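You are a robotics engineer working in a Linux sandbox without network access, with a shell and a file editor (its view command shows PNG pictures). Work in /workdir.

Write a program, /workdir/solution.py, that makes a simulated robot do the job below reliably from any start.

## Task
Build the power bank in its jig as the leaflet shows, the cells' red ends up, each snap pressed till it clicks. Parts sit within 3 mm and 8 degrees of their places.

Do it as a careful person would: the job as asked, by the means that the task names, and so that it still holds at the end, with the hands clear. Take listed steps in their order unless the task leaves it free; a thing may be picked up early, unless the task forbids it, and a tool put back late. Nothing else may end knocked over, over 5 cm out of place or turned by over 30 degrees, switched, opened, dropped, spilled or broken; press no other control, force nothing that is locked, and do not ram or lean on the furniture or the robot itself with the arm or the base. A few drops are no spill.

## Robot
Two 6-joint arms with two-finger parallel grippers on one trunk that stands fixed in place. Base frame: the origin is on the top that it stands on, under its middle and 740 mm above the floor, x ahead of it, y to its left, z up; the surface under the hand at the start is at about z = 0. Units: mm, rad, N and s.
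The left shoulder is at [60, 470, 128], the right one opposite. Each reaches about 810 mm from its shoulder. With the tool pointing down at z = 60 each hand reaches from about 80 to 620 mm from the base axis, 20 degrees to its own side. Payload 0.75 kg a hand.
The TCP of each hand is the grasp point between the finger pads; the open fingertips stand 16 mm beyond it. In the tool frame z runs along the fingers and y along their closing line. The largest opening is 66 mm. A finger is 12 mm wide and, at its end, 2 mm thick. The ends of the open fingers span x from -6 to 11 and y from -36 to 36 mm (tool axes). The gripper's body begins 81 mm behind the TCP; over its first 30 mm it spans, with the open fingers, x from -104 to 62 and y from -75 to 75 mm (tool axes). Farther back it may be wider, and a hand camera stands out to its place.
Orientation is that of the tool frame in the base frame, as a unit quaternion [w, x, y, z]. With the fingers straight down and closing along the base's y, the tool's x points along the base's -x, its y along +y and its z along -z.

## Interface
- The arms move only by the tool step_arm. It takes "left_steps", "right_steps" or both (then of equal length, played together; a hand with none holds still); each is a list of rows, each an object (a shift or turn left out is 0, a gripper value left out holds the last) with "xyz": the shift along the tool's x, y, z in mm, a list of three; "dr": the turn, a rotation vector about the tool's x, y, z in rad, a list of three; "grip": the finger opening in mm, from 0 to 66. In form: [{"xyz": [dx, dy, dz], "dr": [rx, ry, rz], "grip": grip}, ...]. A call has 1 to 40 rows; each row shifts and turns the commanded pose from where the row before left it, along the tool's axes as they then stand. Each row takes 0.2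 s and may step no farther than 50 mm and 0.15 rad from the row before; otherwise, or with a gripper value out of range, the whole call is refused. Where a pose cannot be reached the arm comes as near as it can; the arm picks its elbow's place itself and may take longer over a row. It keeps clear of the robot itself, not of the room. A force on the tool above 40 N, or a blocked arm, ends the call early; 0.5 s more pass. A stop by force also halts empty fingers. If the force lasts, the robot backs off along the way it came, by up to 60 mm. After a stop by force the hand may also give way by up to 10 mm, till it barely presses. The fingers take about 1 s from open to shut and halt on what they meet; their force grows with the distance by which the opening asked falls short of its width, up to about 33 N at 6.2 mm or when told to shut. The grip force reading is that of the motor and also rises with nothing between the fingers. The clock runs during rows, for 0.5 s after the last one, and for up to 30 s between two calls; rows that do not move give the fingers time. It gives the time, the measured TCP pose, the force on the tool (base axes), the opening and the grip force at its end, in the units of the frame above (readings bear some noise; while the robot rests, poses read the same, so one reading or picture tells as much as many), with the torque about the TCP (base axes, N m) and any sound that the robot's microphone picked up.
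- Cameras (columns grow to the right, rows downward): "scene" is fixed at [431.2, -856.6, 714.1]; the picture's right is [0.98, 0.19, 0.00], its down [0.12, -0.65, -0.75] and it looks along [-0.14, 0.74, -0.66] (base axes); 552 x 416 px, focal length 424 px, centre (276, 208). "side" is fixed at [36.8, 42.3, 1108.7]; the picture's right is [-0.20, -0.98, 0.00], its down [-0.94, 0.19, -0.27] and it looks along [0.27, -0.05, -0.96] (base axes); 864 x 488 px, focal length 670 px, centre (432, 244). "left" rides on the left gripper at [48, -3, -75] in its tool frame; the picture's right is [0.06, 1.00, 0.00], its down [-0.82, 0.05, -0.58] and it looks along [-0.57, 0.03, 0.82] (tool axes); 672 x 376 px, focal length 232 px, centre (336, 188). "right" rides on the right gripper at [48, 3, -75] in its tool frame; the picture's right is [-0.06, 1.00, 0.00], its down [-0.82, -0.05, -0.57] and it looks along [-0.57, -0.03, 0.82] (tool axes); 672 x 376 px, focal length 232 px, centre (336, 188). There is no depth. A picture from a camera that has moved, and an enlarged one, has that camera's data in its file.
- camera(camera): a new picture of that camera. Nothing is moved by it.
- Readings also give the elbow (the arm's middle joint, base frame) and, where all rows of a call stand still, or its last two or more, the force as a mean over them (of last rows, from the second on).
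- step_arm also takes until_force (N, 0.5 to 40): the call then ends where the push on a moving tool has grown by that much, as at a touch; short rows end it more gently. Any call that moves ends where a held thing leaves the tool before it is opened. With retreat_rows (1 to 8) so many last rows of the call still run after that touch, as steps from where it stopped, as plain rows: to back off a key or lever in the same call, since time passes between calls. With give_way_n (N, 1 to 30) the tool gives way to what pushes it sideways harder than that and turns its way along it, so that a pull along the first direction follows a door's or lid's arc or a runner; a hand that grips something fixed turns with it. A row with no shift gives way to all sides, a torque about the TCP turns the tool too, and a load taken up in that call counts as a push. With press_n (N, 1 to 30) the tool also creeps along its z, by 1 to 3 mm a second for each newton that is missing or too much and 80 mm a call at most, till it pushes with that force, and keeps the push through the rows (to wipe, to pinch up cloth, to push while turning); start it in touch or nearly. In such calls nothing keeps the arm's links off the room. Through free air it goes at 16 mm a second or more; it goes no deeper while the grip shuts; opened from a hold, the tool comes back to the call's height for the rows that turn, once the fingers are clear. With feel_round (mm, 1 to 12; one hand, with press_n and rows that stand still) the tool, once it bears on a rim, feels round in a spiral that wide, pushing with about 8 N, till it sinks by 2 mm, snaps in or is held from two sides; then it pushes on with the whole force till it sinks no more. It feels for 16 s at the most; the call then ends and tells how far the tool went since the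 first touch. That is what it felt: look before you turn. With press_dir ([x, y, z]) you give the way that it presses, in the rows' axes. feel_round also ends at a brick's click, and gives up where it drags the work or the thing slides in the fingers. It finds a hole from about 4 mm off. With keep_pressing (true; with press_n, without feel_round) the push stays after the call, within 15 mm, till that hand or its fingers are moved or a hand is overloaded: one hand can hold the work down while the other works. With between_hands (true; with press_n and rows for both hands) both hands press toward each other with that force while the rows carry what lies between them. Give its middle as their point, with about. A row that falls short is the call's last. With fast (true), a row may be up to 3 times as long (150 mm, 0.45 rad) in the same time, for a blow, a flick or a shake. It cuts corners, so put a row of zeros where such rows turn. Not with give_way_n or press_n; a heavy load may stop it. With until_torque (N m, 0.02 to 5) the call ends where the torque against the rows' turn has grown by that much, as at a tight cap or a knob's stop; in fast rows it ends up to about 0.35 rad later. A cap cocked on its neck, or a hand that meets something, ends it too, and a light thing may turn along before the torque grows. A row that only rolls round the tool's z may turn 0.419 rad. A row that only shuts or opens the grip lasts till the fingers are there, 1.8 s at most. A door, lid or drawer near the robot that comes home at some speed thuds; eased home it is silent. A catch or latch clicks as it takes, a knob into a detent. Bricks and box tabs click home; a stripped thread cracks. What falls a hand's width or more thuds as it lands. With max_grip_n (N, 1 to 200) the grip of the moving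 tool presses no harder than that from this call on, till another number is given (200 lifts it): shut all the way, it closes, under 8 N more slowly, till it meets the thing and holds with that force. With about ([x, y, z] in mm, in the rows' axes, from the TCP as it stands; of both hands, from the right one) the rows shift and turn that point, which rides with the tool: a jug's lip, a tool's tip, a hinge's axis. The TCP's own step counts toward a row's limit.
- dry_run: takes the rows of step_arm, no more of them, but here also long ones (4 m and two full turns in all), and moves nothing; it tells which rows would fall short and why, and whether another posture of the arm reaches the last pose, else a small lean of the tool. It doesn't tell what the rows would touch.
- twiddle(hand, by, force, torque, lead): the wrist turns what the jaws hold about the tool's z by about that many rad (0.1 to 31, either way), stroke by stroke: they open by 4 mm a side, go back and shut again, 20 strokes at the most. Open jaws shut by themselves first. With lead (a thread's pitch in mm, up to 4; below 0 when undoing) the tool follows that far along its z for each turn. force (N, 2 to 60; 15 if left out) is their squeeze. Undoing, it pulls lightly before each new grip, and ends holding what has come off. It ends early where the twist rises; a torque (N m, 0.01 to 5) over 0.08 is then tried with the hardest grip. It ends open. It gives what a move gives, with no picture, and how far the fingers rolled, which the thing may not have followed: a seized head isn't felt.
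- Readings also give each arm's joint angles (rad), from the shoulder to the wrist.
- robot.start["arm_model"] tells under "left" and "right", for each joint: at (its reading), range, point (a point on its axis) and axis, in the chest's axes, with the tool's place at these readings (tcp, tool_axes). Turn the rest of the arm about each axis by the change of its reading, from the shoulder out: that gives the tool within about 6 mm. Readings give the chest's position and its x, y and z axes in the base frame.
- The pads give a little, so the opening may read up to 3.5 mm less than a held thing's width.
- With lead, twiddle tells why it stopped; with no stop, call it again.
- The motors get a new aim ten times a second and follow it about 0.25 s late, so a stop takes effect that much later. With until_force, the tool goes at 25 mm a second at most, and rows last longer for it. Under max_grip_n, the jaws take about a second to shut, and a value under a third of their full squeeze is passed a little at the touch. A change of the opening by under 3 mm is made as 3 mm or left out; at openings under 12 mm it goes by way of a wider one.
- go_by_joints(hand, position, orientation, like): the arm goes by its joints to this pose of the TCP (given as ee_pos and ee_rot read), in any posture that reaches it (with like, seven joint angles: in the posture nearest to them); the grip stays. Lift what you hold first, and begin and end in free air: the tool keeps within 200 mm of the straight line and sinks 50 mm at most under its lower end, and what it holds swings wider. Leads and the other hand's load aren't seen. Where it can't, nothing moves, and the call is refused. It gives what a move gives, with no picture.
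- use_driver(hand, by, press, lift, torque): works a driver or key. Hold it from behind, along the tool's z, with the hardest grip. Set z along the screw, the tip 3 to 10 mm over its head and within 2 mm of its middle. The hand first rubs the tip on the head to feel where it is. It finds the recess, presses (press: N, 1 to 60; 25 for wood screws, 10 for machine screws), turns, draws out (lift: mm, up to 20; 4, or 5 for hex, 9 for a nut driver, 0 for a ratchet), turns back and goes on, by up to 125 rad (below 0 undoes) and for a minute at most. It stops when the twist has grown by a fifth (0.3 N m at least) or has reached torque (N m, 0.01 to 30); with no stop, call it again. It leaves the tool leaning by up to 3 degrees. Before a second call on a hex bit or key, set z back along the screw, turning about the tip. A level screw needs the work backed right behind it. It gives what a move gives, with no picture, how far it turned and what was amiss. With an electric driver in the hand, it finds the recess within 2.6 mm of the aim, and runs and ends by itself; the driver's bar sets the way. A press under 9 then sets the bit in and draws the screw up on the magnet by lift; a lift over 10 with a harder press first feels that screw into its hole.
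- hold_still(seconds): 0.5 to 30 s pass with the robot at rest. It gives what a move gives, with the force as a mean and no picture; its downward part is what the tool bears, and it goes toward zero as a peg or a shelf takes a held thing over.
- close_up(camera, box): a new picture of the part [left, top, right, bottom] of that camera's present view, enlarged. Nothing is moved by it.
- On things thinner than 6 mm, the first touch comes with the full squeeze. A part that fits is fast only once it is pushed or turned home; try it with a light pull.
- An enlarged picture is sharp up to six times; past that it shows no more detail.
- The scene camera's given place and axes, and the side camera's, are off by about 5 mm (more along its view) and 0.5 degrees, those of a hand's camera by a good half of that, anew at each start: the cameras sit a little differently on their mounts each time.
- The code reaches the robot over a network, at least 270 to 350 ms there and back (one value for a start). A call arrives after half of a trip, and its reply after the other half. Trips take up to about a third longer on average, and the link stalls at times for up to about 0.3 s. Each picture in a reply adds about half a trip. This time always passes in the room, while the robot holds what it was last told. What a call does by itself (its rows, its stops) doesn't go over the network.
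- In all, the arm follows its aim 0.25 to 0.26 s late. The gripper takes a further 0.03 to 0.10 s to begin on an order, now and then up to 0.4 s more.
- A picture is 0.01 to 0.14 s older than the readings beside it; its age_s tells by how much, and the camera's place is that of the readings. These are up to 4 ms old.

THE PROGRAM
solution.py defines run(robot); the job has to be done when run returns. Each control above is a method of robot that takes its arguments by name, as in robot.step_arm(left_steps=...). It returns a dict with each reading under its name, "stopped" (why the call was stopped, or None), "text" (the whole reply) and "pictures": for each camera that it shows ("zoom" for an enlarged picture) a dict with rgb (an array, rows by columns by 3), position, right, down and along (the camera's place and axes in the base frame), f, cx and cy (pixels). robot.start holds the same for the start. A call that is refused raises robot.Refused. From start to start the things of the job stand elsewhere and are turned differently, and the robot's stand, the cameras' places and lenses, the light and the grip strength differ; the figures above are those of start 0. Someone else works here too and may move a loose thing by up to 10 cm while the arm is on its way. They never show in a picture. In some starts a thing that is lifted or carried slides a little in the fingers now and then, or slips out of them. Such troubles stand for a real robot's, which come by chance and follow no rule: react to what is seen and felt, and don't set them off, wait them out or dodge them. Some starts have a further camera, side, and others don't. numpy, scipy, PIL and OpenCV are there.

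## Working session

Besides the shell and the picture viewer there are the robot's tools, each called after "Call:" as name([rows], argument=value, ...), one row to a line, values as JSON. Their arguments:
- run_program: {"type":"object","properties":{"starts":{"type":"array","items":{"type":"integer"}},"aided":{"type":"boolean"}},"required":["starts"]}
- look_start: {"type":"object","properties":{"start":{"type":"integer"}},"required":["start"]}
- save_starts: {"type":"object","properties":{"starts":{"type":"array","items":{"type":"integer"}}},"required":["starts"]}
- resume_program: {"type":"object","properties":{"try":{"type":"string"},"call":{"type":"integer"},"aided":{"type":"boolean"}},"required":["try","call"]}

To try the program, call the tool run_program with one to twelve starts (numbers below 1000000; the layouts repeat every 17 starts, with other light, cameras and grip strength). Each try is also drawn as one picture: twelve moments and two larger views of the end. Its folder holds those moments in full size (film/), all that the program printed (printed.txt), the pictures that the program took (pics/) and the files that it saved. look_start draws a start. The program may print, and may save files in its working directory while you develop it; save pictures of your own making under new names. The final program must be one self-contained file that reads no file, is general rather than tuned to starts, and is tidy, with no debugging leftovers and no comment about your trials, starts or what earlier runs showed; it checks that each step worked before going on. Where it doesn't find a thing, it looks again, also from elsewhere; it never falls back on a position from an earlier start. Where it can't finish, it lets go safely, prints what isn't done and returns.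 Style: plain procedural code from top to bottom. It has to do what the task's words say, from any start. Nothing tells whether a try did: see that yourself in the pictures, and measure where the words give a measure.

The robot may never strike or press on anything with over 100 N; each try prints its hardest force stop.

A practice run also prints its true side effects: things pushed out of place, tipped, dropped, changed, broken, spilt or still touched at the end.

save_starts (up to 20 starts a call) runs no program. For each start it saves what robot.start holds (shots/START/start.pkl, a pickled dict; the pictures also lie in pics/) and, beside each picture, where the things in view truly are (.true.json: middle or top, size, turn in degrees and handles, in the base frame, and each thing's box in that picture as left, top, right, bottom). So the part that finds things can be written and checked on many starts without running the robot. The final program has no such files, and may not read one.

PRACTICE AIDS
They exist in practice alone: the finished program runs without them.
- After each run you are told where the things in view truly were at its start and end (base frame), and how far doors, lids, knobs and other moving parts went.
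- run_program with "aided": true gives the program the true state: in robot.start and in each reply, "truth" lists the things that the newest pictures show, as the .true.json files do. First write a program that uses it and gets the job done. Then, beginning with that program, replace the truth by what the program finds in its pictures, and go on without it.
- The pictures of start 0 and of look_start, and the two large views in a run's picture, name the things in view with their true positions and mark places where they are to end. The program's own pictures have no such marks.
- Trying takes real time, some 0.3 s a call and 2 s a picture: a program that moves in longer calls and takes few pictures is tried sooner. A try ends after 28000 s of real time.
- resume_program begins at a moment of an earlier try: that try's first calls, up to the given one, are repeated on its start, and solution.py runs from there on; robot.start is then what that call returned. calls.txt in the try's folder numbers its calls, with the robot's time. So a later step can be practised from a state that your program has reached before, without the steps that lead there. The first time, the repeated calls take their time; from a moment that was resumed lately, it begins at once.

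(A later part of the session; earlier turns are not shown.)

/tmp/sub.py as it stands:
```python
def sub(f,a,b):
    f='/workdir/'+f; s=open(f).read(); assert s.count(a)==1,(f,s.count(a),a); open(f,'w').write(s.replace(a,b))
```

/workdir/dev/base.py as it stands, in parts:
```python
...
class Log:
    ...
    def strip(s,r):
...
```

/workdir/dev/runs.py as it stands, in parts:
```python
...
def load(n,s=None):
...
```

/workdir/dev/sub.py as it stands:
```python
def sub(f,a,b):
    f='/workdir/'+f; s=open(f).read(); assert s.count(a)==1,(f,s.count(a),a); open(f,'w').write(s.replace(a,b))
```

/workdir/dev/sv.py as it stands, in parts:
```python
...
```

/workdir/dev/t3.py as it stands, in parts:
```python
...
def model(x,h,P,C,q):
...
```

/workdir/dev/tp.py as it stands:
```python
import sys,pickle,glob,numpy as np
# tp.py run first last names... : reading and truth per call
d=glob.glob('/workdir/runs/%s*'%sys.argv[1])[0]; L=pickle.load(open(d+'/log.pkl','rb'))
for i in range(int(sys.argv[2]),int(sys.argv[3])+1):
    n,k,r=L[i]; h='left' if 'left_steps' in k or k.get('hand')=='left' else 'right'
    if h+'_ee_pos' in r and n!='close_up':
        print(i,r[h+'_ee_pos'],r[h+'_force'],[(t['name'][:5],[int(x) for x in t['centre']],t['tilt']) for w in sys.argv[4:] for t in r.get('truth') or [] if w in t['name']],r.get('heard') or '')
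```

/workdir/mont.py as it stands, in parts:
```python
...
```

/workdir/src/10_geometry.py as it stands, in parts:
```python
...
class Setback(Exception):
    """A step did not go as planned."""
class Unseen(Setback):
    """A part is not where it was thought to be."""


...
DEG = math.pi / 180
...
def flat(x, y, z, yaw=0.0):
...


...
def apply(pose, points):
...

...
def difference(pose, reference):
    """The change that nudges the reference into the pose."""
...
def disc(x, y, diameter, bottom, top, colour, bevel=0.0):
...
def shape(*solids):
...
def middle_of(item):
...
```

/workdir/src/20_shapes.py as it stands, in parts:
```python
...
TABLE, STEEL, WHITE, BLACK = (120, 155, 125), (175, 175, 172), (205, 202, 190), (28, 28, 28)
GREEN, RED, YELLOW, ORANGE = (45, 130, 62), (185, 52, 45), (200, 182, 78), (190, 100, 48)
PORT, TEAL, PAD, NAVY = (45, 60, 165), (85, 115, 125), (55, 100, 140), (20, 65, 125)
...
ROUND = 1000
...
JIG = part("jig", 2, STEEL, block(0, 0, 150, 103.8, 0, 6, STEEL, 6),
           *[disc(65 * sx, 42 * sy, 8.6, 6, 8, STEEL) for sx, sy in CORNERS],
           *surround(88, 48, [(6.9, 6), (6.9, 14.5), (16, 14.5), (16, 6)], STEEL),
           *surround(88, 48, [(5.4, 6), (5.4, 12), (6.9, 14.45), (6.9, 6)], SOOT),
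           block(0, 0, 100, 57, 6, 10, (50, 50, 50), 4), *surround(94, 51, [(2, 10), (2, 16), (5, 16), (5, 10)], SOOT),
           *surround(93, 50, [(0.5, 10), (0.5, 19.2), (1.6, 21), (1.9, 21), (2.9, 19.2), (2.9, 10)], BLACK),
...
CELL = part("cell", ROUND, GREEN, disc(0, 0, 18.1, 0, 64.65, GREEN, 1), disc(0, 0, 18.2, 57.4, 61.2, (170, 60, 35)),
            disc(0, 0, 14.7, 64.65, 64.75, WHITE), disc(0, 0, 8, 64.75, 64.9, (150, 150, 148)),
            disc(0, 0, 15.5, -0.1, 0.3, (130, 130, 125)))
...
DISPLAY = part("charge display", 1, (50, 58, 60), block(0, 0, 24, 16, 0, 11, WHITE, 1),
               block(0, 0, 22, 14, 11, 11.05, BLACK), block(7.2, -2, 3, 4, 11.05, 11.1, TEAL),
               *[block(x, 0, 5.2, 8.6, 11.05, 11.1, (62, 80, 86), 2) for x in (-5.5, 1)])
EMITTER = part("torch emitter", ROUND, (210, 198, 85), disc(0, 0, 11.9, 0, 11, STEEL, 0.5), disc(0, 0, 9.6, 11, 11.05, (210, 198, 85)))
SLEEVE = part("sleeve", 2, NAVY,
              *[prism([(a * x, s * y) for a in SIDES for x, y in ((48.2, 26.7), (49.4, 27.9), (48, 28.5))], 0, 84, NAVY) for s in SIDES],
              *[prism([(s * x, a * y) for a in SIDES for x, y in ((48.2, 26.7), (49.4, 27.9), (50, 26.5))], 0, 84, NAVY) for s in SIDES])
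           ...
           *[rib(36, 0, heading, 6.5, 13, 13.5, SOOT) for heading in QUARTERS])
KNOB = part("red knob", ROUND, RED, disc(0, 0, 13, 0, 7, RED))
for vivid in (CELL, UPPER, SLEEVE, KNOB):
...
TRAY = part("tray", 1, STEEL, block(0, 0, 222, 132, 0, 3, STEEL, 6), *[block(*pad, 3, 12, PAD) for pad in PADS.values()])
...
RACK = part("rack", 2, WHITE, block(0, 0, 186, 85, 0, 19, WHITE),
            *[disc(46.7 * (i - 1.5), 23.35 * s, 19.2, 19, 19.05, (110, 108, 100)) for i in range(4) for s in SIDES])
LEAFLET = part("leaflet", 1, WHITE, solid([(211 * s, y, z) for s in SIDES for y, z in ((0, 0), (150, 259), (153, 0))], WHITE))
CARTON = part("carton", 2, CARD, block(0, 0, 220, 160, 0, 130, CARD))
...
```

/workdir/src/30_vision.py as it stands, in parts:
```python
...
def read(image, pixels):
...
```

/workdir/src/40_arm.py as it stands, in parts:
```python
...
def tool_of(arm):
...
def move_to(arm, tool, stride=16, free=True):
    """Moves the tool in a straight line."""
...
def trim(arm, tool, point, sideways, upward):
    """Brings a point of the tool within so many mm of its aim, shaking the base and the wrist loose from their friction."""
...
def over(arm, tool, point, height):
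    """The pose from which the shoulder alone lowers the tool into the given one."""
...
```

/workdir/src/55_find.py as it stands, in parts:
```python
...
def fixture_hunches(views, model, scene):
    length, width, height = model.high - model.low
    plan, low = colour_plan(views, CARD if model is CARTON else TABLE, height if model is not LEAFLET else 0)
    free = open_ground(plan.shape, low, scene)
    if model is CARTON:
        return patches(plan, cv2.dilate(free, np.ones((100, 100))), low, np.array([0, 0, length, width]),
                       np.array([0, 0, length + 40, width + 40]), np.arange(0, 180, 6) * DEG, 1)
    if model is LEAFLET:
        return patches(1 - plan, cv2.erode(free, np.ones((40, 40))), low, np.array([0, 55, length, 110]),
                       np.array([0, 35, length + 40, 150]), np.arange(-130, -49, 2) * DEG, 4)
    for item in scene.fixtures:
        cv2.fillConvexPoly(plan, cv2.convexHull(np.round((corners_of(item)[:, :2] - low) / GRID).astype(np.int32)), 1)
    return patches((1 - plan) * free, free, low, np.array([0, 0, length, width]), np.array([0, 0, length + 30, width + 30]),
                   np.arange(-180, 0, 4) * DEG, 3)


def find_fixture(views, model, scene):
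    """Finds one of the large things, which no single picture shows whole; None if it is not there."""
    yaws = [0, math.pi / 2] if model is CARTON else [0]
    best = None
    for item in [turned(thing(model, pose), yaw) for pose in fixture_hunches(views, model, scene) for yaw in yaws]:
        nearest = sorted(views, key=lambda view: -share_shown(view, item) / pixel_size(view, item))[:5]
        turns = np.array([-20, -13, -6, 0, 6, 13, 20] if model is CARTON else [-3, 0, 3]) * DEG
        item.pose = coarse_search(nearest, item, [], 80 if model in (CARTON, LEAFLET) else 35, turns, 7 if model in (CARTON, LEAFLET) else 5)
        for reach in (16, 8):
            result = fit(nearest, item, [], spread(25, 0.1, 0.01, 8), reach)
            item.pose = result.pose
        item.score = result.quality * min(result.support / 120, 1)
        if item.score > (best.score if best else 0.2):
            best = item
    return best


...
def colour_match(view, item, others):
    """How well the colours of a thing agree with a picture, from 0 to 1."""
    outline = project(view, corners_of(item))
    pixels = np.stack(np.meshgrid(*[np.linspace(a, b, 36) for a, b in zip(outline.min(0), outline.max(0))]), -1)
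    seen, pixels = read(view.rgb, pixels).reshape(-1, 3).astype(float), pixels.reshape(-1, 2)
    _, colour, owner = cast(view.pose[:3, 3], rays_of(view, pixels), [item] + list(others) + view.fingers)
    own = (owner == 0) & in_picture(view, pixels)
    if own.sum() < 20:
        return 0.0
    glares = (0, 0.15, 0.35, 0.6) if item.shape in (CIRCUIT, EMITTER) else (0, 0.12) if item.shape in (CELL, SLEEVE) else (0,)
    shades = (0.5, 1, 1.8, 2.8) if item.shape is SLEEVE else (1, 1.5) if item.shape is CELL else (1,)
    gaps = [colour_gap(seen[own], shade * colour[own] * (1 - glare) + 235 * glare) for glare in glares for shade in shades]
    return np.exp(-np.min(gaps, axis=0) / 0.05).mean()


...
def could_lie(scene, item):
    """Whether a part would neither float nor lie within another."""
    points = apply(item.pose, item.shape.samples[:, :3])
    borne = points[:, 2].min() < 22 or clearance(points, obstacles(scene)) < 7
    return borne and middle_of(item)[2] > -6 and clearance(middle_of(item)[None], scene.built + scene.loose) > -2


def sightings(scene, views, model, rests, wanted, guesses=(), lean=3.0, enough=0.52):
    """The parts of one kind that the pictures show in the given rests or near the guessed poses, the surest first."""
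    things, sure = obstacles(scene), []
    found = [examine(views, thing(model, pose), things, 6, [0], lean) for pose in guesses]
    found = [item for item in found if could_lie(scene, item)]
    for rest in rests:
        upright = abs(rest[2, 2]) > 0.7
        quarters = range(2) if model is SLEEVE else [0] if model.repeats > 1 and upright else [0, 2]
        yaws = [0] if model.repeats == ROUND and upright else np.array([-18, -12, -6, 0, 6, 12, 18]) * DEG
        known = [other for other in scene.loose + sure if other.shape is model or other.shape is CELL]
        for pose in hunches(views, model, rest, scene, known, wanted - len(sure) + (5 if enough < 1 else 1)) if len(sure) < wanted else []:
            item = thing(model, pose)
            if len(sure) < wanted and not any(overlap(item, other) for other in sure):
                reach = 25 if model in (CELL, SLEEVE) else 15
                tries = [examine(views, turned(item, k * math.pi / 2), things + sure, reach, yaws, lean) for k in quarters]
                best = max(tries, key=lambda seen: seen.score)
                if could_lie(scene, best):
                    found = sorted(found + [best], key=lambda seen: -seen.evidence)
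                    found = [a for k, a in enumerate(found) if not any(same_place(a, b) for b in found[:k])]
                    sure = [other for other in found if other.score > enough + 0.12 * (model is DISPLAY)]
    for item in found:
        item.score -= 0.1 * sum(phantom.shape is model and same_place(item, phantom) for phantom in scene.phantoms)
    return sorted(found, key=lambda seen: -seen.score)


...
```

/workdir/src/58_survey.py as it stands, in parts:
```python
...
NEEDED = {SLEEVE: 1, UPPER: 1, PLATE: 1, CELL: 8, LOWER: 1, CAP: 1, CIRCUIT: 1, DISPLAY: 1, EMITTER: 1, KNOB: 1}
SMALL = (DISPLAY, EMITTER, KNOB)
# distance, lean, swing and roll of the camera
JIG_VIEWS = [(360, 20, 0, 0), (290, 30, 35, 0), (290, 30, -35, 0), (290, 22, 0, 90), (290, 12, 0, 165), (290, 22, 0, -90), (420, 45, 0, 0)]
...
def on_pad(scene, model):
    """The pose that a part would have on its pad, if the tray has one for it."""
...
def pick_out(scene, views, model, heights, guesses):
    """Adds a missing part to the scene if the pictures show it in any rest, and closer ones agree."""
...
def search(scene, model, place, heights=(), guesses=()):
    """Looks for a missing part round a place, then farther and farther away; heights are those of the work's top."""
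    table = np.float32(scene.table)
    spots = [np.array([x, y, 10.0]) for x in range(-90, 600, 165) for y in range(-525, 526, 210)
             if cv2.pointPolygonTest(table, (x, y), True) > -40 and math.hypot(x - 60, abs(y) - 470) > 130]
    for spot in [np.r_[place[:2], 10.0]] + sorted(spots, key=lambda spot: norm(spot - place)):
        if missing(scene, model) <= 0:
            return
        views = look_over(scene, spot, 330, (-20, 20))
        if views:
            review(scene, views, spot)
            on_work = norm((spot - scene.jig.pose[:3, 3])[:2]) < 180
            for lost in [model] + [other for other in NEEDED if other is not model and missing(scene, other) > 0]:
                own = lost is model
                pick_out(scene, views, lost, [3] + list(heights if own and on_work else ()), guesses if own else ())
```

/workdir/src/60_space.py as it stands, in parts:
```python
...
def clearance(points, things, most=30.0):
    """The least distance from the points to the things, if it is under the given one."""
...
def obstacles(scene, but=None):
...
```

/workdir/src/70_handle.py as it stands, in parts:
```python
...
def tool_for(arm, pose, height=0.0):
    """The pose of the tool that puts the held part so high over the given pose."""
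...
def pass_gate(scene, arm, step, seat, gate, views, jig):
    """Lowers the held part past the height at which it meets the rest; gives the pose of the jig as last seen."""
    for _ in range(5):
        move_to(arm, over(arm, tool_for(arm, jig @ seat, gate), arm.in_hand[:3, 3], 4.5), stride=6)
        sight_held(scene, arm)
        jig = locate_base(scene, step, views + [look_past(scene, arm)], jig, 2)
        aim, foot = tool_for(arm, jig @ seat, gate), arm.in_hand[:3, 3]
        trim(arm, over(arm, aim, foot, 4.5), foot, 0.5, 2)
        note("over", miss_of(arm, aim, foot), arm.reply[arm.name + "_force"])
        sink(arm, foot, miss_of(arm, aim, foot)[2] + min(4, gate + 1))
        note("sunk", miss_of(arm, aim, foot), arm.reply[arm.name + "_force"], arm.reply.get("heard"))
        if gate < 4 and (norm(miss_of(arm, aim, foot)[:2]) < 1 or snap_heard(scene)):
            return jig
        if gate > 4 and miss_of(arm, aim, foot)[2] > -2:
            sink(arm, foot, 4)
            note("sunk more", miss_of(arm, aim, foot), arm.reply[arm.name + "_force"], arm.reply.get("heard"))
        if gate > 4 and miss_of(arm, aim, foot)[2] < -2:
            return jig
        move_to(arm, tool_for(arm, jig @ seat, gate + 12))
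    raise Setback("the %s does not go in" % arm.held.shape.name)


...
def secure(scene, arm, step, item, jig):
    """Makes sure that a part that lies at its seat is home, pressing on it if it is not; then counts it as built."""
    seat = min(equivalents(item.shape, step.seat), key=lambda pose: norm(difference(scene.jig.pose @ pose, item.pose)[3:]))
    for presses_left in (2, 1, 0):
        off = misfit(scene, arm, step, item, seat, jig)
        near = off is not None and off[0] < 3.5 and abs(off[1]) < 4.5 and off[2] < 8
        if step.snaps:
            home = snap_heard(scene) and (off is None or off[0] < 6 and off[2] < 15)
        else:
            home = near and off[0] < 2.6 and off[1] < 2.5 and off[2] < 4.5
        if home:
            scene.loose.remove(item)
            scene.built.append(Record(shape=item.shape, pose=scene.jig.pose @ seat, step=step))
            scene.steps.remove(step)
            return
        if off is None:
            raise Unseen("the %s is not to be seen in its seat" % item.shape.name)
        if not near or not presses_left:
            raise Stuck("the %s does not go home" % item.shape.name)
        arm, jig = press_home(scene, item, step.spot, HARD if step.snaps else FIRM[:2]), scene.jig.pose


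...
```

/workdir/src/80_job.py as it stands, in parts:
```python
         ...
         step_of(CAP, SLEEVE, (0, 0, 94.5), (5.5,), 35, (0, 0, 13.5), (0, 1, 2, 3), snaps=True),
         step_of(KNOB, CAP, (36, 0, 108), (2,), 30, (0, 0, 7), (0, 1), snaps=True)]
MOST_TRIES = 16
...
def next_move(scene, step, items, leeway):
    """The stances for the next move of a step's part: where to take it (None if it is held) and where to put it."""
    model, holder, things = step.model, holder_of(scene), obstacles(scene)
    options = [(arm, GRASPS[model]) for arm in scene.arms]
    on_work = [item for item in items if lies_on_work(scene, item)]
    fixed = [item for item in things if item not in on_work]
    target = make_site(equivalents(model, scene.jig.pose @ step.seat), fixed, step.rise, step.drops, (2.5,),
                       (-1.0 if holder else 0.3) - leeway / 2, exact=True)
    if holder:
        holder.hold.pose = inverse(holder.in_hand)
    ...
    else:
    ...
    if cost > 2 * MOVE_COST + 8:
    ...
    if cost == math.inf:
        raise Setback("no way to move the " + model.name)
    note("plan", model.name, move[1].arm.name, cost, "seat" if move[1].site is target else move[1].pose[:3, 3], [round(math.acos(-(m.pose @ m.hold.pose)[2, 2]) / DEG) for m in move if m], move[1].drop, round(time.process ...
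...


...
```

View /workdir/view/a.png

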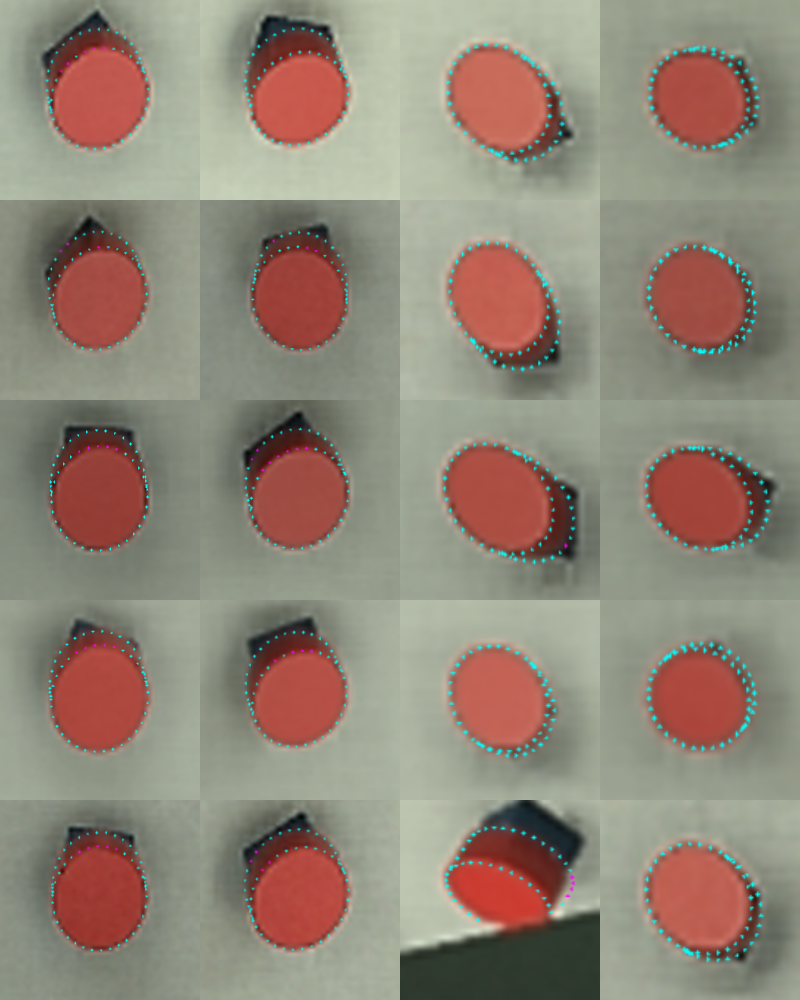

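```bash
cd /workdir && python3 - <<'E'
exec(open('/workdir/dev/sub.py').read())
sub('src/20_shapes.py','(185, 52, 45)','(180, 62, 54)')
sub('src/55_find.py','if item.shape in (CELL, SLEEVE) else (0,)','if item.shape in (CELL, SLEEVE, KNOB) else (0,)')
sub('src/55_find.py','''    """Whether a part would neither float nor lie within another."""
    points = apply(item.pose, item.shape.samples[:, :3])
    borne = points[:, 2].min() < 22 or clearance(points, obstacles(scene)) < 7
    return borne and middle_of(item)[2] > -6 and clearance(middle_of(item)[None], scene.built + scene.loose) > -2
''','''    """Whether a part would neither float nor lie within another thing or against the furniture."""
    points, middle = apply(item.pose, item.shape.samples[:, :3]), middle_of(item)
    borne = points[:, 2].min() < 22 or clearance(points, obstacles(scene)) < 7
    furniture = [other for other in scene.fixtures if other.shape not in (JIG, TRAY, RACK)]
    return (borne and middle[2] > -4 and clearance(middle[None], scene.built + scene.loose) > -2
            and clearance(middle[None], furniture) > 5 and cv2.pointPolygonTest(np.float32(scene.table), middle[:2].tolist(), True) > -20)
''')
sub('src/55_find.py','item.score -= 0.1 * sum(','item.score -= 0.15 * sum(')
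sub('src/55_find.py','np.arange(-180, 0, 4) * DEG, 3)','np.arange(-180, 0, 4) * DEG, 4)')
sub('src/55_find.py','(best.score if best else 0.2)','(best.score if best else 0.12 if model in (CARTON, LEAFLET) else 0.2)')
sub('src/80_job.py','raise Setback("no way to move the " + model.name)','raise Unseen("there is no way to move the " + model.name)')
sub('src/10_geometry.py','"""A part is not where it was thought to be."""','"""A part may not be where it was thought to be."""')
sub('src/58_survey.py','''                pick_out(scene, views, lost, [3] + list(heights if own and on_work else ()), guesses if own else ())''',
'''                pick_out(scene, views, lost, [3, *(heights if own and on_work else ())], [*on_pad(scene, lost), *(guesses if own else ())])''')
sub('src/58_survey.py','SMALL = (DISPLAY, EMITTER, KNOB)\n','')
E
p(){ echo "--- $1"; awk -v a=$2 -v b=$3 '$1>=a && $1<=b' runs/027_start$1/notes.txt | grep -v "flips\|plan" | cut -c1-${4:-110}; }; p 85 360 392;  p 82 740 775 | grep -v "sight\|held"; p 88 680 696 | grep -v "sight\|held"
```

```text
--- 85
360 gripped 42.80 44 [-0.3 -0.   0.9] 32.40
362 held contact plate 0.95 276.81 [ 0.1 -0.   0.7 -0.4 -0.5 -0.2] 4.05 #93
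364 held contact plate 0.84 245.16 [-0.1  0.   0.3 -0.3 -0.2 -0. ] 3.54 #94
367 SETBACK the contact plate slipped out of the hand
374 candidate contact plate 0.72 [ 242.5 -122.5   81.8] 0 #95
378 closer contact plate 0.73 [ 241.8 -121.8   80.5] 1 #96
378 SETBACK no way to move the contact plate
384 candidate contact plate 0.71 [ 241.9 -122.1   81.9] 1 #97
388 closer contact plate 0.73 [ 242.  -122.1   80.3] 1 #98
388 SETBACK no way to move the contact plate
--- 82
741 gripped 11.50 13 [-0.6  0.4  0.7] 33.30
747 base 0.87 154.71 [-0.2 -0.3 -0.2 -0.4 -0.3  0.1] [-0.   0.3 -0.1  0.1 -0.  -0. ] #181
751 base 0.90 305.46 [ 0.  -0.3  0.2 -0.2 -0.1  0. ] [-0.   0.3  0.   0.2  0.  -0.1] #183
754 over [ 0.2 -0.3  5.9] [1.7, 5.1, 1.8]
755 sunk [ 0.4 -0.5 -1.1] [-1.3, -3.8, 5.4] None
755 down [ 0.4 -0.5  0.9] [-1.3, -3.8, 5.4]
755 pressed [ 0.4 -0.5  0.9] 0
758 base 0.87 162.91 [ 0.1 -0.4 -0.1 -0.2  0.   0. ] [-0.   0.2 -0.2  0.1  0.  -0. ] #184
759 seated 0.96 [ 1.8 -0.2  4.7  0.8  3.  -0.3] #185
759 SETBACK the red knob does not go home
765 candidate red knob 0.64 [212.5 -87.2 116.7] 3 #186
769 closer red knob 0.47 [210.1 -87.6 120.7] 6 #187
--- 88
684 base 0.91 156.72 [-0.1 -0.7 -0.8  0.1  0.1  0.1] [-0. -0.  0.  0.  0.  0.] #168
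688 base 0.86 287.05 [-0.1  0.2  0.1  0.1  0.1 -0.1] [ 0.   0.1  0.3  0.1 -0.   0. ] #170
690 over [ 0.3 -0.2  4.8] [0.6, 0.9, -0.1]
691 sunk [-0.2 -0.  -1. ] [-2.3, -5.1, 2.7] None
691 down [-0.2 -0.   1. ] [-2.3, -5.1, 2.7]
691 pressed [-0.2 -0.   1. ] 0
694 base 0.91 175.05 [ 0.   0.3 -0.2  0.   0.   0. ] [-0.  -0.1  0.1  0.  -0.   0. ] #171
695 seated 0.93 [ 1.2 -0.9  4.9  0.3  2.8  0.4] #172
695 SETBACK the red knob does not go home
```

```bash
cd /workdir && for d in runs/02[67]_*; do awk '/plan red knob/{f=1} f&&/seated/{gsub(/[\[\]]/," "); printf "(%s %s %s) ", $4,$5,$6} f&&/ down /{gsub(/[\[\]]/," "); printf "d%s ", $5} f&&/touch/{gsub(/[\[\]]/," "); printf "t%s ", $5} END{print ""}' $d/notes.txt; done | paste - - ; for s in 79 80 81 82 83 84 85 86 88 90; do n=$(awk '/plan top cap/{f=1} /plan red/{f=0} f&&/ over /' runs/027_start$s/notes.txt | wc -l); [ $n -gt 3 ] && { echo "--- $s"; awk '/plan top cap/{f=1} /plan red/{f=0} f&&/ over |sunk|held|down|SETB|seated/' runs/027_start$s/notes.txt | cut -c1-100; }; done
```

```text
d1.2 (0.6 -0.2 1.9) 	d1.1 (1.2 -0.7 4.2) t-0.7 (1.1 -0.4 2.5) 
d0.5 (1.4 -0.2 3.) 	d0.2 (0.3 -0. -0.1) 
d1. (0.8 -0.6 2.4) t-0.4 (0.1 -0. 0.1) 	d0.8 (0.6 -0.1 0.5) 
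d0.6 (0.4 -0.5 3.2) t-1.6 (0.7 -0.3 1.9) 	d1.2 (0.7 -0.6 2.7) t-0. (0.3 0.1 1.1) 
d0.9 (1. 0.2 3.2) t-0.6 (0.2 -0. -0.2) 	d2.3 (1.6 0.1 4.) t-0.2 (1.2 -0.3 2.7) 
d0.4 d1.3 (0.7 -0.5 2.3) 	d0.7 (0.7 -0.3 3.8) t-1.4 (0.3 0. 0.3) 
d1.3 (1. -0.5 4.4) t-1.5 (0.3 0.1 0.6) 	d1.3 (0.9 -0.4 3.2) t-1.2 (0.2 0.1 0.4) 
d0.9 (1.5 -0.2 4.) t-1.4 (0.8 -0.2 1.) 	d0.9 (1.8 -0.2 4.7) d0.4 (0.6 -0.5 0.8) 
d-0. (0.8 -0.3 0.2) 	d0.3 (0.3 -0.4 1.) t-0. (0.4 -0.1 0.1) 
d1.1 (1. -0.4 2.6) 	d0.3 (0.9 -0.8 3.6) t-1.9 (0.8 -0.4 2.4) 
	d1. (1.2 -0.9 4.9) d1.4 (0.8 -0.7 2.3) t-1.3 (1.3 -0.4 3.1) 
	d0.9 (0.2 0.2 1.2) 
--- 82
653 held top cap 0.88 293.12 [-0.4  0.1 -0.3 -0.   0.1 -0. ] 8.15 #159
655 held top cap 0.86 280.92 [-0.1  0.   0.1 -0.  -0.1  0. ] 8.59 #160
664 held top cap 0.86 281.99 [-0.1  0.   0.1 -0.   0.  -0. ] 8.53 #162
668 over [-0.1  0.3  2.8] [-0.6, 0.7, -1.4]
669 sunk [-0.2 -0.1 -1.1] [-2.0, 5.6, 3.3] None
670 sunk more [-0.3 -0.1 -1.2] [0.0, 1.0, 5.0] None
673 held top cap 0.86 282.09 [-0.  -0.  -0.   0.  -0.1  0. ] 8.50 #164
679 over [-0.6 -0.1  4. ] [-0.9, 5.2, -2.3]
680 sunk [-0.5 -1.  -1.1] [-2.5, 7.3, 4.4] None
681 sunk more [-0.4 -1.5 -1.2] [-0.8, 4.0, 5.8] None
684 held top cap 0.85 279.50 [-0. -0.  0.  0. -0.  0.] 8.51 #166
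687 over [-0.3 -0.7  4.2] [-1.4, 1.9, -1.8]
688 sunk [-0.3 -1.4 -0.9] [-0.2, 2.1, 5.4] None
689 sunk more [-0.5 -1.6 -1.1] [-1.1, 2.6, 6.7] None
692 held top cap 0.86 281.72 [ 0.  0. -0.  0. -0.  0.] 8.50 #168
694 over [ 0.3 -0.   6. ] [1.0, -4.2, -0.3]
695 sunk [-0.4 -0.7 -1.1] [-2.7, 6.7, 2.9] None
696 sunk more [-0.6 -0.8 -1.1] [-0.6, 3.2, 5.5] None
699 held top cap 0.85 281.11 [ 0. -0. -0.  0. -0.  0.] 8.50 #170
702 over [ 0.3 -0.5  4.5] [-0.1, 1.4, -1.4]
703 sunk [ 1.  -0.4 -4.6] [-2.8, 5.9, -0.6] None
704 down [0.7 0.2 1.1] [5.0, -13.5, -0.4]
713 seated 0.89 [-0.7  0.3 -0.8 -0.2  0.5  1.2] #173
731 seated 0.96 [-0.6  0.2 -0.9  0.4 -0.  -0. ] #176
--- 83
629 held top cap 0.98 307.58 [ 0.2 -0.1  0.5 -0.2  0.1  0.2] 8.37 #162
631 held top cap 0.98 308.69 [-0.   0.   0.   0.   0.1 -0. ] 7.96 #163
640 held top cap 0.99 309.43 [ 0. -0. -0. -0.  0.  0.] 7.90 #165
648 over [0.1 0.4 6.9] [0.1, -1.0, 0.2]
649 sunk [0.4 0.3 0.2] [-0.9, -2.3, 5.1] None
650 sunk more [0.7 0.7 0.1] [-2.2, -3.9, 4.8] None
653 held top cap 0.99 309.04 [-0.   0.  -0.  -0.  -0.1  0. ] 7.95 #167
656 over [-0.2  0.2  5.9] [2.9, 5.2, 1.5]
657 sunk [ 0.8 -0.2  0. ] [-6.1, -10.5, 4.6] None
658 sunk more [1.1 0.2 0.3] [-3.2, -6.4, 5.7] None
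661 held top cap 0.99 309.10 [-0.  -0.  -0.   0.  -0.2  0. ] 7.97 #169
664 over [-0.3  0.2  4. ] [-5.4, -7.2, -3.3]
665 sunk [ 0.7  1.4 -0. ] [-4.2, -6.3, 4.5] None
666 sunk more [ 0.6  1.  -0.2] [0.4, 0.4, 8.2] None
669 held top cap 0.98 307.42 [-0.1  0.  -0.1 -0.  -0.5  0. ] 7.99 #171
676 over [-0.1 -0.3  4.1] [-0.3, -0.2, -0.2]
677 sunk [ 0.6  0.4 -0. ] [1.2, -0.9, 7.7] None
678 sunk more [ 0.9  0.7 -0. ] [0.8, -1.0, 8.3] None
681 held top cap 0.98 307.64 [-0.  -0.  -0.  -0.  -0.2  0. ] 8.06 #173
685 over [ 0.3 -0.1  3.7] [-1.6, -4.6, -1.9]
686 sunk [-0.4  0.8 -1. ] [-1.6, -3.8, 3.5] None
687 sunk more [-0.4  0.9 -4.3] [-6.3, -11.2, 0.2] None
688 down [-0.2  0.8  1.1] [5.0, 9.5, 1.6]
697 seated 1.00 [ 1.4 -1.1 -0.3  0.3  0.  -0.3] #176
713 seated 0.95 [-0.5  0.3 -0.6 -0.1  0.  -1.2] #179
```

```bash
cd /workdir && cat > dev/cap.py <<'E'
import sys,pickle,glob,re,numpy as np
for d in sorted(sum([glob.glob('/workdir/runs/%s*'%b) for b in sys.argv[1:]],[])):
    L=pickle.load(open(d+'/log.pkl','rb')); T=[];cur={}
    for _,_,r in L:
        cur={**cur,**{t['name']:t for t in r.get('truth') or []}}; T.append(cur)
    part=None;o=[]
    for l in open(d+'/notes.txt'):
        w=l.split()
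        if len(w)>2 and w[1]=='plan': part=w[2]
        if part=='top' and w[1]=='over':
            i=int(w[0])+1; a,b=T[i]['top cap'],T[i]['blue sleeve']
            o.append('[%d %d %d y%d/%d t%d f%d]'%(*np.subtract(a['centre'],b['centre']),a['yaw']+90,(b['yaw']+180)%180-90,a['tilt'],a['foot_top_z'][0]))
    print(d[-2:],*o); del L
E
python3 dev/cap.py 027 026; awk '/plan top cap/{f=1} /plan red/{f=0} f&&/ base /' runs/027_start82/notes.txt runs/027_start83/notes.txt | cut -c1-110 | head -20
```

```text
62 [0 1 48 y0/0 t0 f98]
64 [-1 -2 49 y0/0 t1 f98] [-1 -1 48 y0/0 t3 f96]
65 [1 -2 50 y0/0 t0 f100] [0 0 46 y0/0 t1 f96]
66 [1 0 45 y0/0 t1 f95]
70 [0 0 48 y0/0 t0 f98]
72 [0 2 49 y0/0 t0 f99] [0 0 46 y0/0 t0 f97]
73 [1 3 50 y1/1 t0 f100] [1 1 50 y0/1 t0 f99] [0 2 47 y0/0 t3 f94] [0 3 50 y0/0 t0 f100] [-1 1 49 y0/0 t1 f99] [0 0 45 y0/0 t1 f95]
74 [0 0 46 y0/0 t1 f96]
75 [0 0 47 y0/0 t1 f97]
76 [0 0 46 y0/0 t1 f95]
77 [0 0 48 y0/0 t0 f98]
78 [1 -1 50 y0/0 t0 f100] [0 -1 49 y0/0 t1 f99]
79 [0 0 49 y0/0 t0 f99]
80 [0 0 45 y0/0 t0 f95]
81 [0 0 49 y1/0 t1 f98]
82 [-1 1 49 y-1/0 t0 f99] [-1 0 49 y-1/0 t0 f100] [-1 0 50 y-1/0 t0 f100] [-1 1 50 y0/0 t0 f100] [0 0 46 y0/0 t0 f96]
83 [1 0 50 y1/0 t0 f100] [1 -1 49 y1/0 t1 f99] [1 0 49 y1/0 t1 f99] [1 0 49 y1/0 t1 f99] [0 0 48 y0/0 t0 f98]
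84 [0 0 45 y0/0 t0 f95]
85 [-1 0 47 y0/0 t0 f97]
86 [0 0 49 y1/0 t0 f99]
87
88 [0 0 48 y0/0 t0 f98]
89
90 [0 -1 47 y0/0 t1 f96]
661 base 0.75 168.54 [-0.5 -0.2  1.  -0.1 -0.1  0.1] [-0.4 -0.4  0.1 -0.1 -0.1 -0.8] #161
665 base 0.69 181.20 [ 0.   0.1  0.4  0.1 -0.   0.5] [ 0.1 -0.1 -0.3 -0.1 -0.  -0.5] #163
674 base 0.73 188.05 [ 0.4 -0.3  0.1 -0.2 -0.2  0.1] [-0.1  0.  -0.   0.  -0.  -0.1] #165
685 base 0.74 182.50 [ 0.1 -0.2  0.  -0.1 -0.1 -0.1] [ 0.   0.  -0.   0.  -0.   0.1] #167
693 base 0.77 189.36 [ 0.1 -0.1  0.  -0.  -0.  -0. ] [ 0.   0.1 -0.   0.  -0.   0. ] #169
700 base 0.71 187.15 [ 0.  -0.1 -0.  -0.  -0.  -0. ] [0. 0. 0. 0. 0. 0.] #171
712 base 0.73 34.07 [0. 0. 0. 0. 0. 0.] [-0.1  0.3 -0.2 -0.  -0.  -0.5] #172
730 base 0.97 38.98 [-1.6  0.1 -0.1  0.   0.1  0. ] [-0.  -0.1  0.   0.   0.   0. ] #175
637 base 0.87 83.82 [ 0.8  0.2  0.9 -0.2  0.2  0.2] [ 0.1 -0.2 -0.2  0.  -0.   0.2] #164
641 base 0.87 83.29 [ 0.2 -0.2  0.2  0.   0.   0.2] [-0.1  0.3 -0.3  0.  -0.  -0.1] #166
654 base 0.87 83.29 [ 0.1 -0.2  0.2  0.   0.   0.1] [-0.1  0.3 -0.3  0.  -0.  -0.1] #168
662 base 0.87 83.29 [ 0.1 -0.3  0.2  0.   0.   0.1] [-0.1  0.3 -0.3  0.  -0.  -0.1] #170
670 base 0.88 84.29 [-0.  -0.1  0.2  0.   0.1  0. ] [-0.1  0.1 -0.2  0.  -0.  -0. ] #172
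682 base 0.86 85.88 [ 0.  -0.1  0.2  0.1  0.   0.1] [-0.1  0.2 -0.2 -0.  -0.  -0.1] #174
696 base 0.00 0.00 [0. 0. 0. 0. 0. 0.] [0. 0. 0. 0. 0. 0.] #175
712 base 0.65 48.80 [-0.3  0.6 -0.1  0.  -0.1  0. ] [-0.5 -0.8 -0.   0.1 -0.2  1.2] #178
```

```bash
cd /workdir && python3 - <<'E'
exec(open('/workdir/dev/sub.py').read())
sub('src/20_shapes.py','disc(0, 0, 13, 0, 7, RED)','disc(0, 0, 13.1, 0, 7, RED)')
sub('src/80_job.py','(36, 0, 108)','(36, 0, 108.3)')
sub('src/70_handle.py','abs(off[1]) < 4.5 and off[2] < 8','abs(off[1]) < (6 if item.shape.repeats == ROUND else 4.5) and off[2] < 8')
sub('src/70_handle.py','''    for _ in range(5):
        move_to(arm, over(''','''    for twist in (0, 0, 0.7, -0.7, 0):
        move_to(arm, over(''')
sub('src/70_handle.py','aim, foot = tool_for(arm, jig @ seat, gate), arm.in_hand[:3, 3]\n        trim(','''aim, foot = tool_for(arm, jig @ seat @ flat(0, 0, 0, twist * DEG), gate), arm.in_hand[:3, 3]
        if abs(difference(aim, tool_of(arm))[5]) * arm.held.shape.radius > 0.4:
            move_to(arm, over(arm, aim, foot, 4.5))
        trim(''')
E
p(){ echo "--- $1"; awk -v a=$2 -v b=$3 '$1>=a && $1<=b' runs/027_start$1/notes.txt | grep -v "flips\|base" | cut -c1-${4:-100}; }; p 85 445 512 | grep -v "sight\|held"; p 85 615 642; python3 dev/tp.py 027_start85 452 460 charging contact | cut -c1-200
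```

```text
--- 85
448 over [-0.1  0.4  3.8] [3.3, 6.5, -2.1]
449 sunk [ 0.4 -1.2 -1. ] [-0.8, -0.1, 5.6] None
457 over [0.  0.5 5.6] [-1.6, -2.2, -2.6]
458 sunk [ 0.3  0.3 -1. ] [-0.9, -1.6, 2.8] None
458 down [0.3 0.3 1. ] [-0.9, -1.6, 2.8]
459   press 3 [-0.2  0.2 -0.2] [-1.4, -1.5, 6.3] None None
460   press 7 [-0.5  0.3 -0.3] [-1.1, -2.1, 8.5] None None
461   press 11 [-0.7  0.6 -0.7] [1.0, -0.2, 14.8] None None
462   press 15 [-1.   0.9 -0.8] [1.9, 1.4, 19.8] None None
463 pressed [-0.4  1.5  0.4] 0
467 seated 0.93 [-0.1 -0.1  1.5 -0.8 -0.3  1.2] #120
473 touch [-1.   0.4  0.4] [-1.3, -4.0, 3.7]
474   press 3 [-0.  -0.6 -0.1] [-3.6, -3.8, 2.9] None None
475   press 7 [ 0.5 -0.7 -0.3] [0.3, 1.5, 11.1] None None
476   press 11 [ 0.8 -1.3 -0.4] [0.8, 1.7, 16.1] None None
477   press 15 [ 1.1 -1.5 -0.5] [2.2, 3.9, 20.3] None None
478   press 19 [ 0.9 -1.6 -0.9] [1.4, 4.3, 21.0] snap None
483 seated 0.95 [-0.1  0.4  0.9 -0.2  0.2  1.7] #123
489 touch [-1.4  0.7  0.4] [-2.6, -4.3, 6.2]
490   press 3 [-0.   0.2  0.1] [-1.7, -2.5, 4.9] None None
491   press 7 [ 0.4 -0.3 -0.2] [0.8, 2.1, 12.9] None None
492   press 11 [ 0.8 -0.5 -0.2] [0.9, 4.4, 18.1] None None
493   press 15 [ 0.8 -0.8 -0.4] [-1.1, 2.8, 18.6] None None
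494   press 19 [ 0.7 -1.3 -0.7] [1.4, 6.8, 25.5] snap None
499 seated 0.94 [ 0.2  0.2  0.9 -0.2  0.1  1.8] #126
499 SETBACK the charging circuit does not go home
505 candidate charging circuit 0.81 [ 265.8 -100.4   89.5] 0 #127
509 closer charging circuit 0.82 [ 265.3 -101.1   89.6] 0 #128
509 plan charging circuit right 17.60 seat [12, 11] 0 91
--- 85
615 sight charge display 0.89 0.96 [ 1.3 -0.8  0.3  0.2  0.1  1.4] #159
618 touch [-0.6 -0.1 -0.8] [-0.4, -0.5, 6.3]
619   press 3 [ 0.1 -0.  -0.9] [0.8, 0.7, 6.4] snap None
624 seated 0.97 [ 0.3 -0.1 -0.  -0.3 -0.8 -0.9] #161
625 === checkpoint step 14 call 625 t 1105.30 cpu 105
625 plan sleeve right 41.33 [  80. -160.    0.] [35, 56] 0 105
628 sight sleeve 0.74 0.87 [-0.9  4.9 -3.2 -0.1  0.1 -0.6] #162
628 lettering 0.00
631 sight sleeve 0.80 0.94 [-0.4 -0.3 -0.3 -0.3 -0.1  0.2] #163
635 gripped 1.20 1.80 [-0.   0.7 -0.3] 32.60
637 held sleeve 0.95 147.30 [ 0.3  0.5 -1.5 -0.9 -0.  -0.5] 21.65 #164
637 plan sleeve right 34.88 [  80. -160.    0.] [56] 0 106
637 SETBACK no clear way for the right arm
638 plan sleeve right 34.88 [  80. -160.    0.] [56] 0 106
638 SETBACK no clear way for the right arm
639 plan sleeve right 34.88 [  80. -160.    0.] [56] 0 107
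639 SETBACK no clear way for the right arm
640 plan sleeve right 34.88 [  80. -160.    0.] [56] 0 107
640 SETBACK no clear way for the right arm
454 [262.4, -82.8, 113.2] [-0.8, -1.5, -1.6] [('charg', [264, -99, 96], 1), ('conta', [265, -101, 80], 0)] 
455 [262.1, -84.2, 113.3] [-2.0, -2.0, -3.2] [('charg', [264, -100, 97], 1), ('conta', [265, -101, 80], 0)] 
456 [263.7, -83.8, 113.3] [0.8, 2.0, -0.5] [('charg', [266, -100, 96], 1), ('conta', [265, -101, 80], 0)] 
457 [262.2, -83.4, 113.3] [-1.6, -2.2, -2.6] [('charg', [264, -100, 97], 1), ('conta', [265, -101, 80], 0)] 
458 [262.6, -83.4, 106.5] [-0.9, -1.6, 2.8] [('charg', [264, -100, 90], 1), ('conta', [264, -100, 80], 0)] 
459 [262.5, -83.2, 106.4] [-1.4, -1.5, 6.3] [('charg', [264, -99, 90], 0), ('conta', [264, -100, 80], 0)] 
460 [262.2, -83.1, 106.3] [-1.1, -2.1, 8.5] [('charg', [264, -99, 90], 0), ('conta', [264, -100, 80], 0)] 
```

```bash
cd /workdir && python3 - <<'E'
import pickle,glob
for d in sorted(glob.glob('runs/02[67]_*')):
    L=pickle.load(open(d+'/log.pkl','rb')); h=[(i,r['heard']) for i,(n,k,r) in enumerate(L) if r.get('heard')]
    if any('pop' in str(x) for _,x in h): print(d[-2:],h)
    if d.endswith('85'):
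        for i in range(477,482): r=L[i][2]; print(i,r.get('right_ee_pos'),r.get('right_force'),[(t['centre'],t['yaw'],t['tilt']) for t in r.get('truth',[]) if t['name'][:8] in('charging','contact ')],[l for l in r['text'].split('\n') if 'hear' in l])
    del L
E
awk '$1>=641 && $1<=700' runs/027_start85/notes.txt | grep "plan\|SETB\|cand\|clos" | cut -c1-100;  awk '$1>=509 && $1<=560' runs/027_start85/notes.txt | grep "plan\|SETB\|over\|sunk\|press\|seated\|held" | cut -c1-100
```

```text
75 [(426, 'snap'), (467, 'snap'), (505, 'snap'), (569, 'snap'), (637, 'snap'), (682, 'snap, pop'), (683, 'snap')]
85 [(478, 'snap'), (480, 'pop'), (494, 'snap'), (496, 'pop'), (552, 'snap'), (581, 'snap'), (619, 'snap'), (715, 'snap'), (770, 'snap'), (800, 'snap')]
477 [262.8, -104.1, 106.4] [2.2, 3.9, 20.3] [([264.0, -100.0, 80.0], -90.0, 0), ([265.0, -100.0, 89.0], -89.0, 0)] []
478 [262.4, -104.3, 105.8] [1.4, 4.3, 21.0] [([264.0, -100.0, 80.0], -90.0, 0), ([264.0, -100.0, 89.0], -89.0, 0)] ['heard: snap']
479 [262.4, -104.2, 105.9] [-3.2, -4.5, 0.8] [([264.0, -100.0, 80.0], -90.0, 0), ([265.0, -100.0, 89.0], -89.0, 0)] []
480 [262.6, -104.4, 140.8] [-0.3, -0.3, -4.8] [([265.0, -100.0, 80.0], -90.0, 0), ([265.0, -100.0, 90.0], -89.0, 0)] ['heard: pop']
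481 [262.8, -104.6, 142.3] [2.5, 3.8, -1.9] [([265.0, -100.0, 80.0], -90.0, 0), ([265.0, -100.0, 90.0], -89.0, 0)] []
652 candidate sleeve 0.84 [ 518.2 -419.8   23.7] 91 #165
656 closer sleeve 0.77 [ 516.5 -420.7   25.3] 90 #166
656 plan sleeve right 41.01 [  80. -160.    0.] [46, 44] 0 111
665 plan sleeve right 32.10 [  80. -160.    0.] [44] 0 112
676 plan sleeve right 15.91 seat [0, 0] 0 113
686 plan sleeve right 14.74 seat [0] 0 113
509 plan charging circuit right 17.60 seat [12, 11] 0 91
519 held charging circuit 0.87 329.07 [-0.1 -0.1  0.4 -0.  -0.  -0. ] 10.22 #131
519 plan charging circuit right 15.38 seat [12] 0 92
521 held charging circuit 0.87 330.02 [-0. -0.  0. -0.  0. -0.] 9.81 #132
530 held charging circuit 0.87 327.38 [ 0.  -0.  -0.   0.1  0.  -0.1] 9.79 #134
531 over [0.2 0.7 3.8] [0.8, 1.6, 2.1]
532 sunk [-0.2 -0.8 -1.4] [-2.2, -2.0, 4.8] None
533   press 3 [ 0.1  0.1 -0. ] [-0.5, -1.6, 5.9] None None
534   press 7 [ 0.1  0.  -0.3] [0.9, 1.5, 11.7] None None
535   press 11 [-0.1 -0.9 -0.1] [-2.2, -2.7, 12.0] None None
536   press 15 [ 0.1 -1.  -0.3] [-1.1, 2.3, 18.1] None None
537 pressed [-0.2 -1.1  0.6] 0
541 seated 0.87 [ 0.3 -0.1  1.4 -0.5 -0.4  0.1] #137
548   press 3 [ 0.1 -0.  -0.1] [-0.6, 1.1, 7.1] None None
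549   press 7 [ 0.8 -0.4 -0.4] [2.2, 3.2, 13.8] None None
550   press 11 [ 1.1 -0.7 -0.5] [1.0, 3.5, 17.7] None None
551   press 15 [ 1.2 -1.8 -0.6] [-1.1, 1.3, 20.5] None None
552   press 19 [ 1.1 -1.1 -1.3] [-0.9, 3.7, 22.8] snap None
557 seated 0.95 [ 1.1  0.   0.6 -0.4  0.4  0.9] #140
558 plan torch emitter right 18.92 seat [1, 0] 1 98
```

```bash
cd /workdir && export OPENBLAS_NUM_THREADS=1; python3 dev/rp.py 026_start65; echo; ls cache | sed 's/.pkl//' | sed -n '13,36p' | xargs -P2 -n6 python3 dev/sv.py 2>&1 | sort | cut -c1-150
```

```text
026_start65 ok; 
62 slee 80 uppe 83 cont 64 cell lowe 85 top  83(15) char 77(20) char 80 torc 76 red  84 | leaf 46 cart 55 rack 81 tray 85
64 slee 76 uppe 78 cont 59 cell lowe 88 top  84(15) char 81(22) char 78 torc 79 red  82 | leaf 40 cart 26 rack 63 tray 90
65 slee 80 uppe 75 cont 55 cell lowe 78 top  88(19) char 76(23) char 81 torc 67 red  73 | leaf 37 cart 59 rack 77 tray 63
66 slee 77 uppe 77 cont 63 cell lowe 87 top  89(13) char 83(25) char 81 torc 79 red  87 | leaf 33 cart 79 rack 80 tray 83
70 slee 78 uppe 81 cont 65 cell lowe 84 top  87 char 78(20) char 78 torc 72 red  85 | leaf 36 cart 77 rack 79 tray 24
72 slee 79 uppe 82 cont 61 cell lowe 85 top  71(12) char 73(20) char 69 torc 65 red  82 | leaf 35 cart 46 rack 78 tray 62
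73 slee 77 uppe 70 cont 56 cell lowe 86 top  89(11) char 86(21) char 84 torc 72 red  88 | leaf 30 cart 23 rack 78 tray 95
74 slee 77 uppe 76 cont 57 cell lowe 88 top  84(13) char 71(23) char 70 torc 69 red  83 | leaf 48 cart 68 rack 73 tray 80
75 slee 82 uppe 84 cont 63 cell lowe 84 top  90(12) char 79(28) char 84 torc 79 red  86 | leaf 47 cart 60 rack 79 tray 82
76 slee 82 uppe 78 cont 63 cell lowe 84 top  70(15) char 77(23) char 83 torc 75 red  70 | leaf 44 cart 67 rack 78 tray 78
77 slee 82 uppe 79 cont 63 cell lowe 86 top  84(15) char 77(22) char 75 torc 57 red  86 | leaf 47 cart 40 rack 77 tray 77
78 slee 78 uppe 80 cont 59 cell lowe 87 top  90(15) char 84(31) char 78 torc 64 red  85 | leaf 40 cart 70 rack 69 tray 63
79 slee 74 uppe 80 cont 63 cell lowe 83 top  85(15) char 78(23) char 80 torc 69 red  83 | leaf 36 cart 51 rack 70 tray 87
80 slee 82 uppe 80 cont 66 cell lowe 81 top  89(16) char 79(25) char 82 torc 78 red  85 | leaf 44 cart 66 rack 67 tray 85
81 slee 77 uppe 78 cont 60 cell lowe 85 top  88(13) char 80(17) char 78 torc 74 red  86 | leaf 43 cart 49 rack 77 tray 75
82 slee 71 uppe 80 cont 59 cell lowe 81 top  86(13) char 75(25) char 70 torc 68 red  79 | leaf 61 cart 60 rack 74 tray 53
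83 slee 77 uppe 74 cont 56 cell lowe 86 top  87(11) char 84(25) char 80 torc 78 red  80 | leaf 46 cart 83 rack 81 tray 75
84 slee 81 uppe 84 cont 65 cell lowe 82 top  87 char 82(21) char 80 torc 76 red  82 | leaf 55 cart 59 rack 69 tray 41
85 slee 79 uppe 73 cont 60 cell lowe 85 top  84(13) char 79(25) char 80 torc 76 red  86 | leaf 76 cart 62 rack 73 tray 83
86 slee 80 uppe 81 cont 59 cell lowe 79 top  90(15) char 82(18) char 77 torc 75 red  86 | leaf 41 cart 65 rack 81 tray 93
87 slee 80 uppe 81 cont 61 cell lowe 86 top  86 char 76(20) char 78 torc 71 red  83 | leaf 55 cart 74 rack 79 tray 37
88 slee 83 uppe 67 cont 61 cell lowe 86 top  90(12) char 84(23) char 84 torc 80 red  85 | leaf 55 cart 35 rack 67 tray 85
89 slee 82 uppe 80 cont 61 cell lowe 86 top  86(13) char 79(23) char 78 torc 71 red  82 | leaf 83 cart 68 rack 65 tray 83
90 slee 75 uppe 76 cont 64 cell lowe 87 top  84(14) char 79(23) char 81 torc 72 red  85 | leaf 28 cart 33 rack 80 tray 87
```

```bash
cd /workdir && ls runs/027_start88/film | tr '\n' ' '; python3 - <<'E'
import sys; sys.path.insert(0,'/workdir/dev')
from runs import *
import cv2
ims=[]
for s in (88,79):
    d,L=load(27,s); ls=[l for l in open(d+'/notes.txt')]
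    k=[i for i,l in enumerate(ls) if 'sight sleeve' in l]
    for i in (k[0],k[-2]): ims.append(cv2.imread(d+'/v/%s.jpg'%ls[i].split('#')[1].strip()))
    print(s,[(l.split()[0],[(t['yaw'],t['tilt']) for t in L[int(l.split()[0])-1][2].get('truth',[]) if 'sleeve' in t['name']]) for l in (ls[k[0]],ls[k[-2]])]); del L
cv2.imwrite('view/a.png',np.vstack([np.hstack(ims[:2]),np.hstack(ims[2:])]))
E
```

```text
00_0s.png 01_37s.png 02_83s.png 03_156s.png 04_232s.png 05_323s.png 06_447s.png 07_613s.png 08_801s.png 09_993s.png 10_1163s.png 11_1348s.png 88 [('547', [(31.0, 90)]), ('571', [(-29.0, 0)])]
79 [('545', [(-13.0, 90)]), ('568', [(-89.0, 0)])]
```

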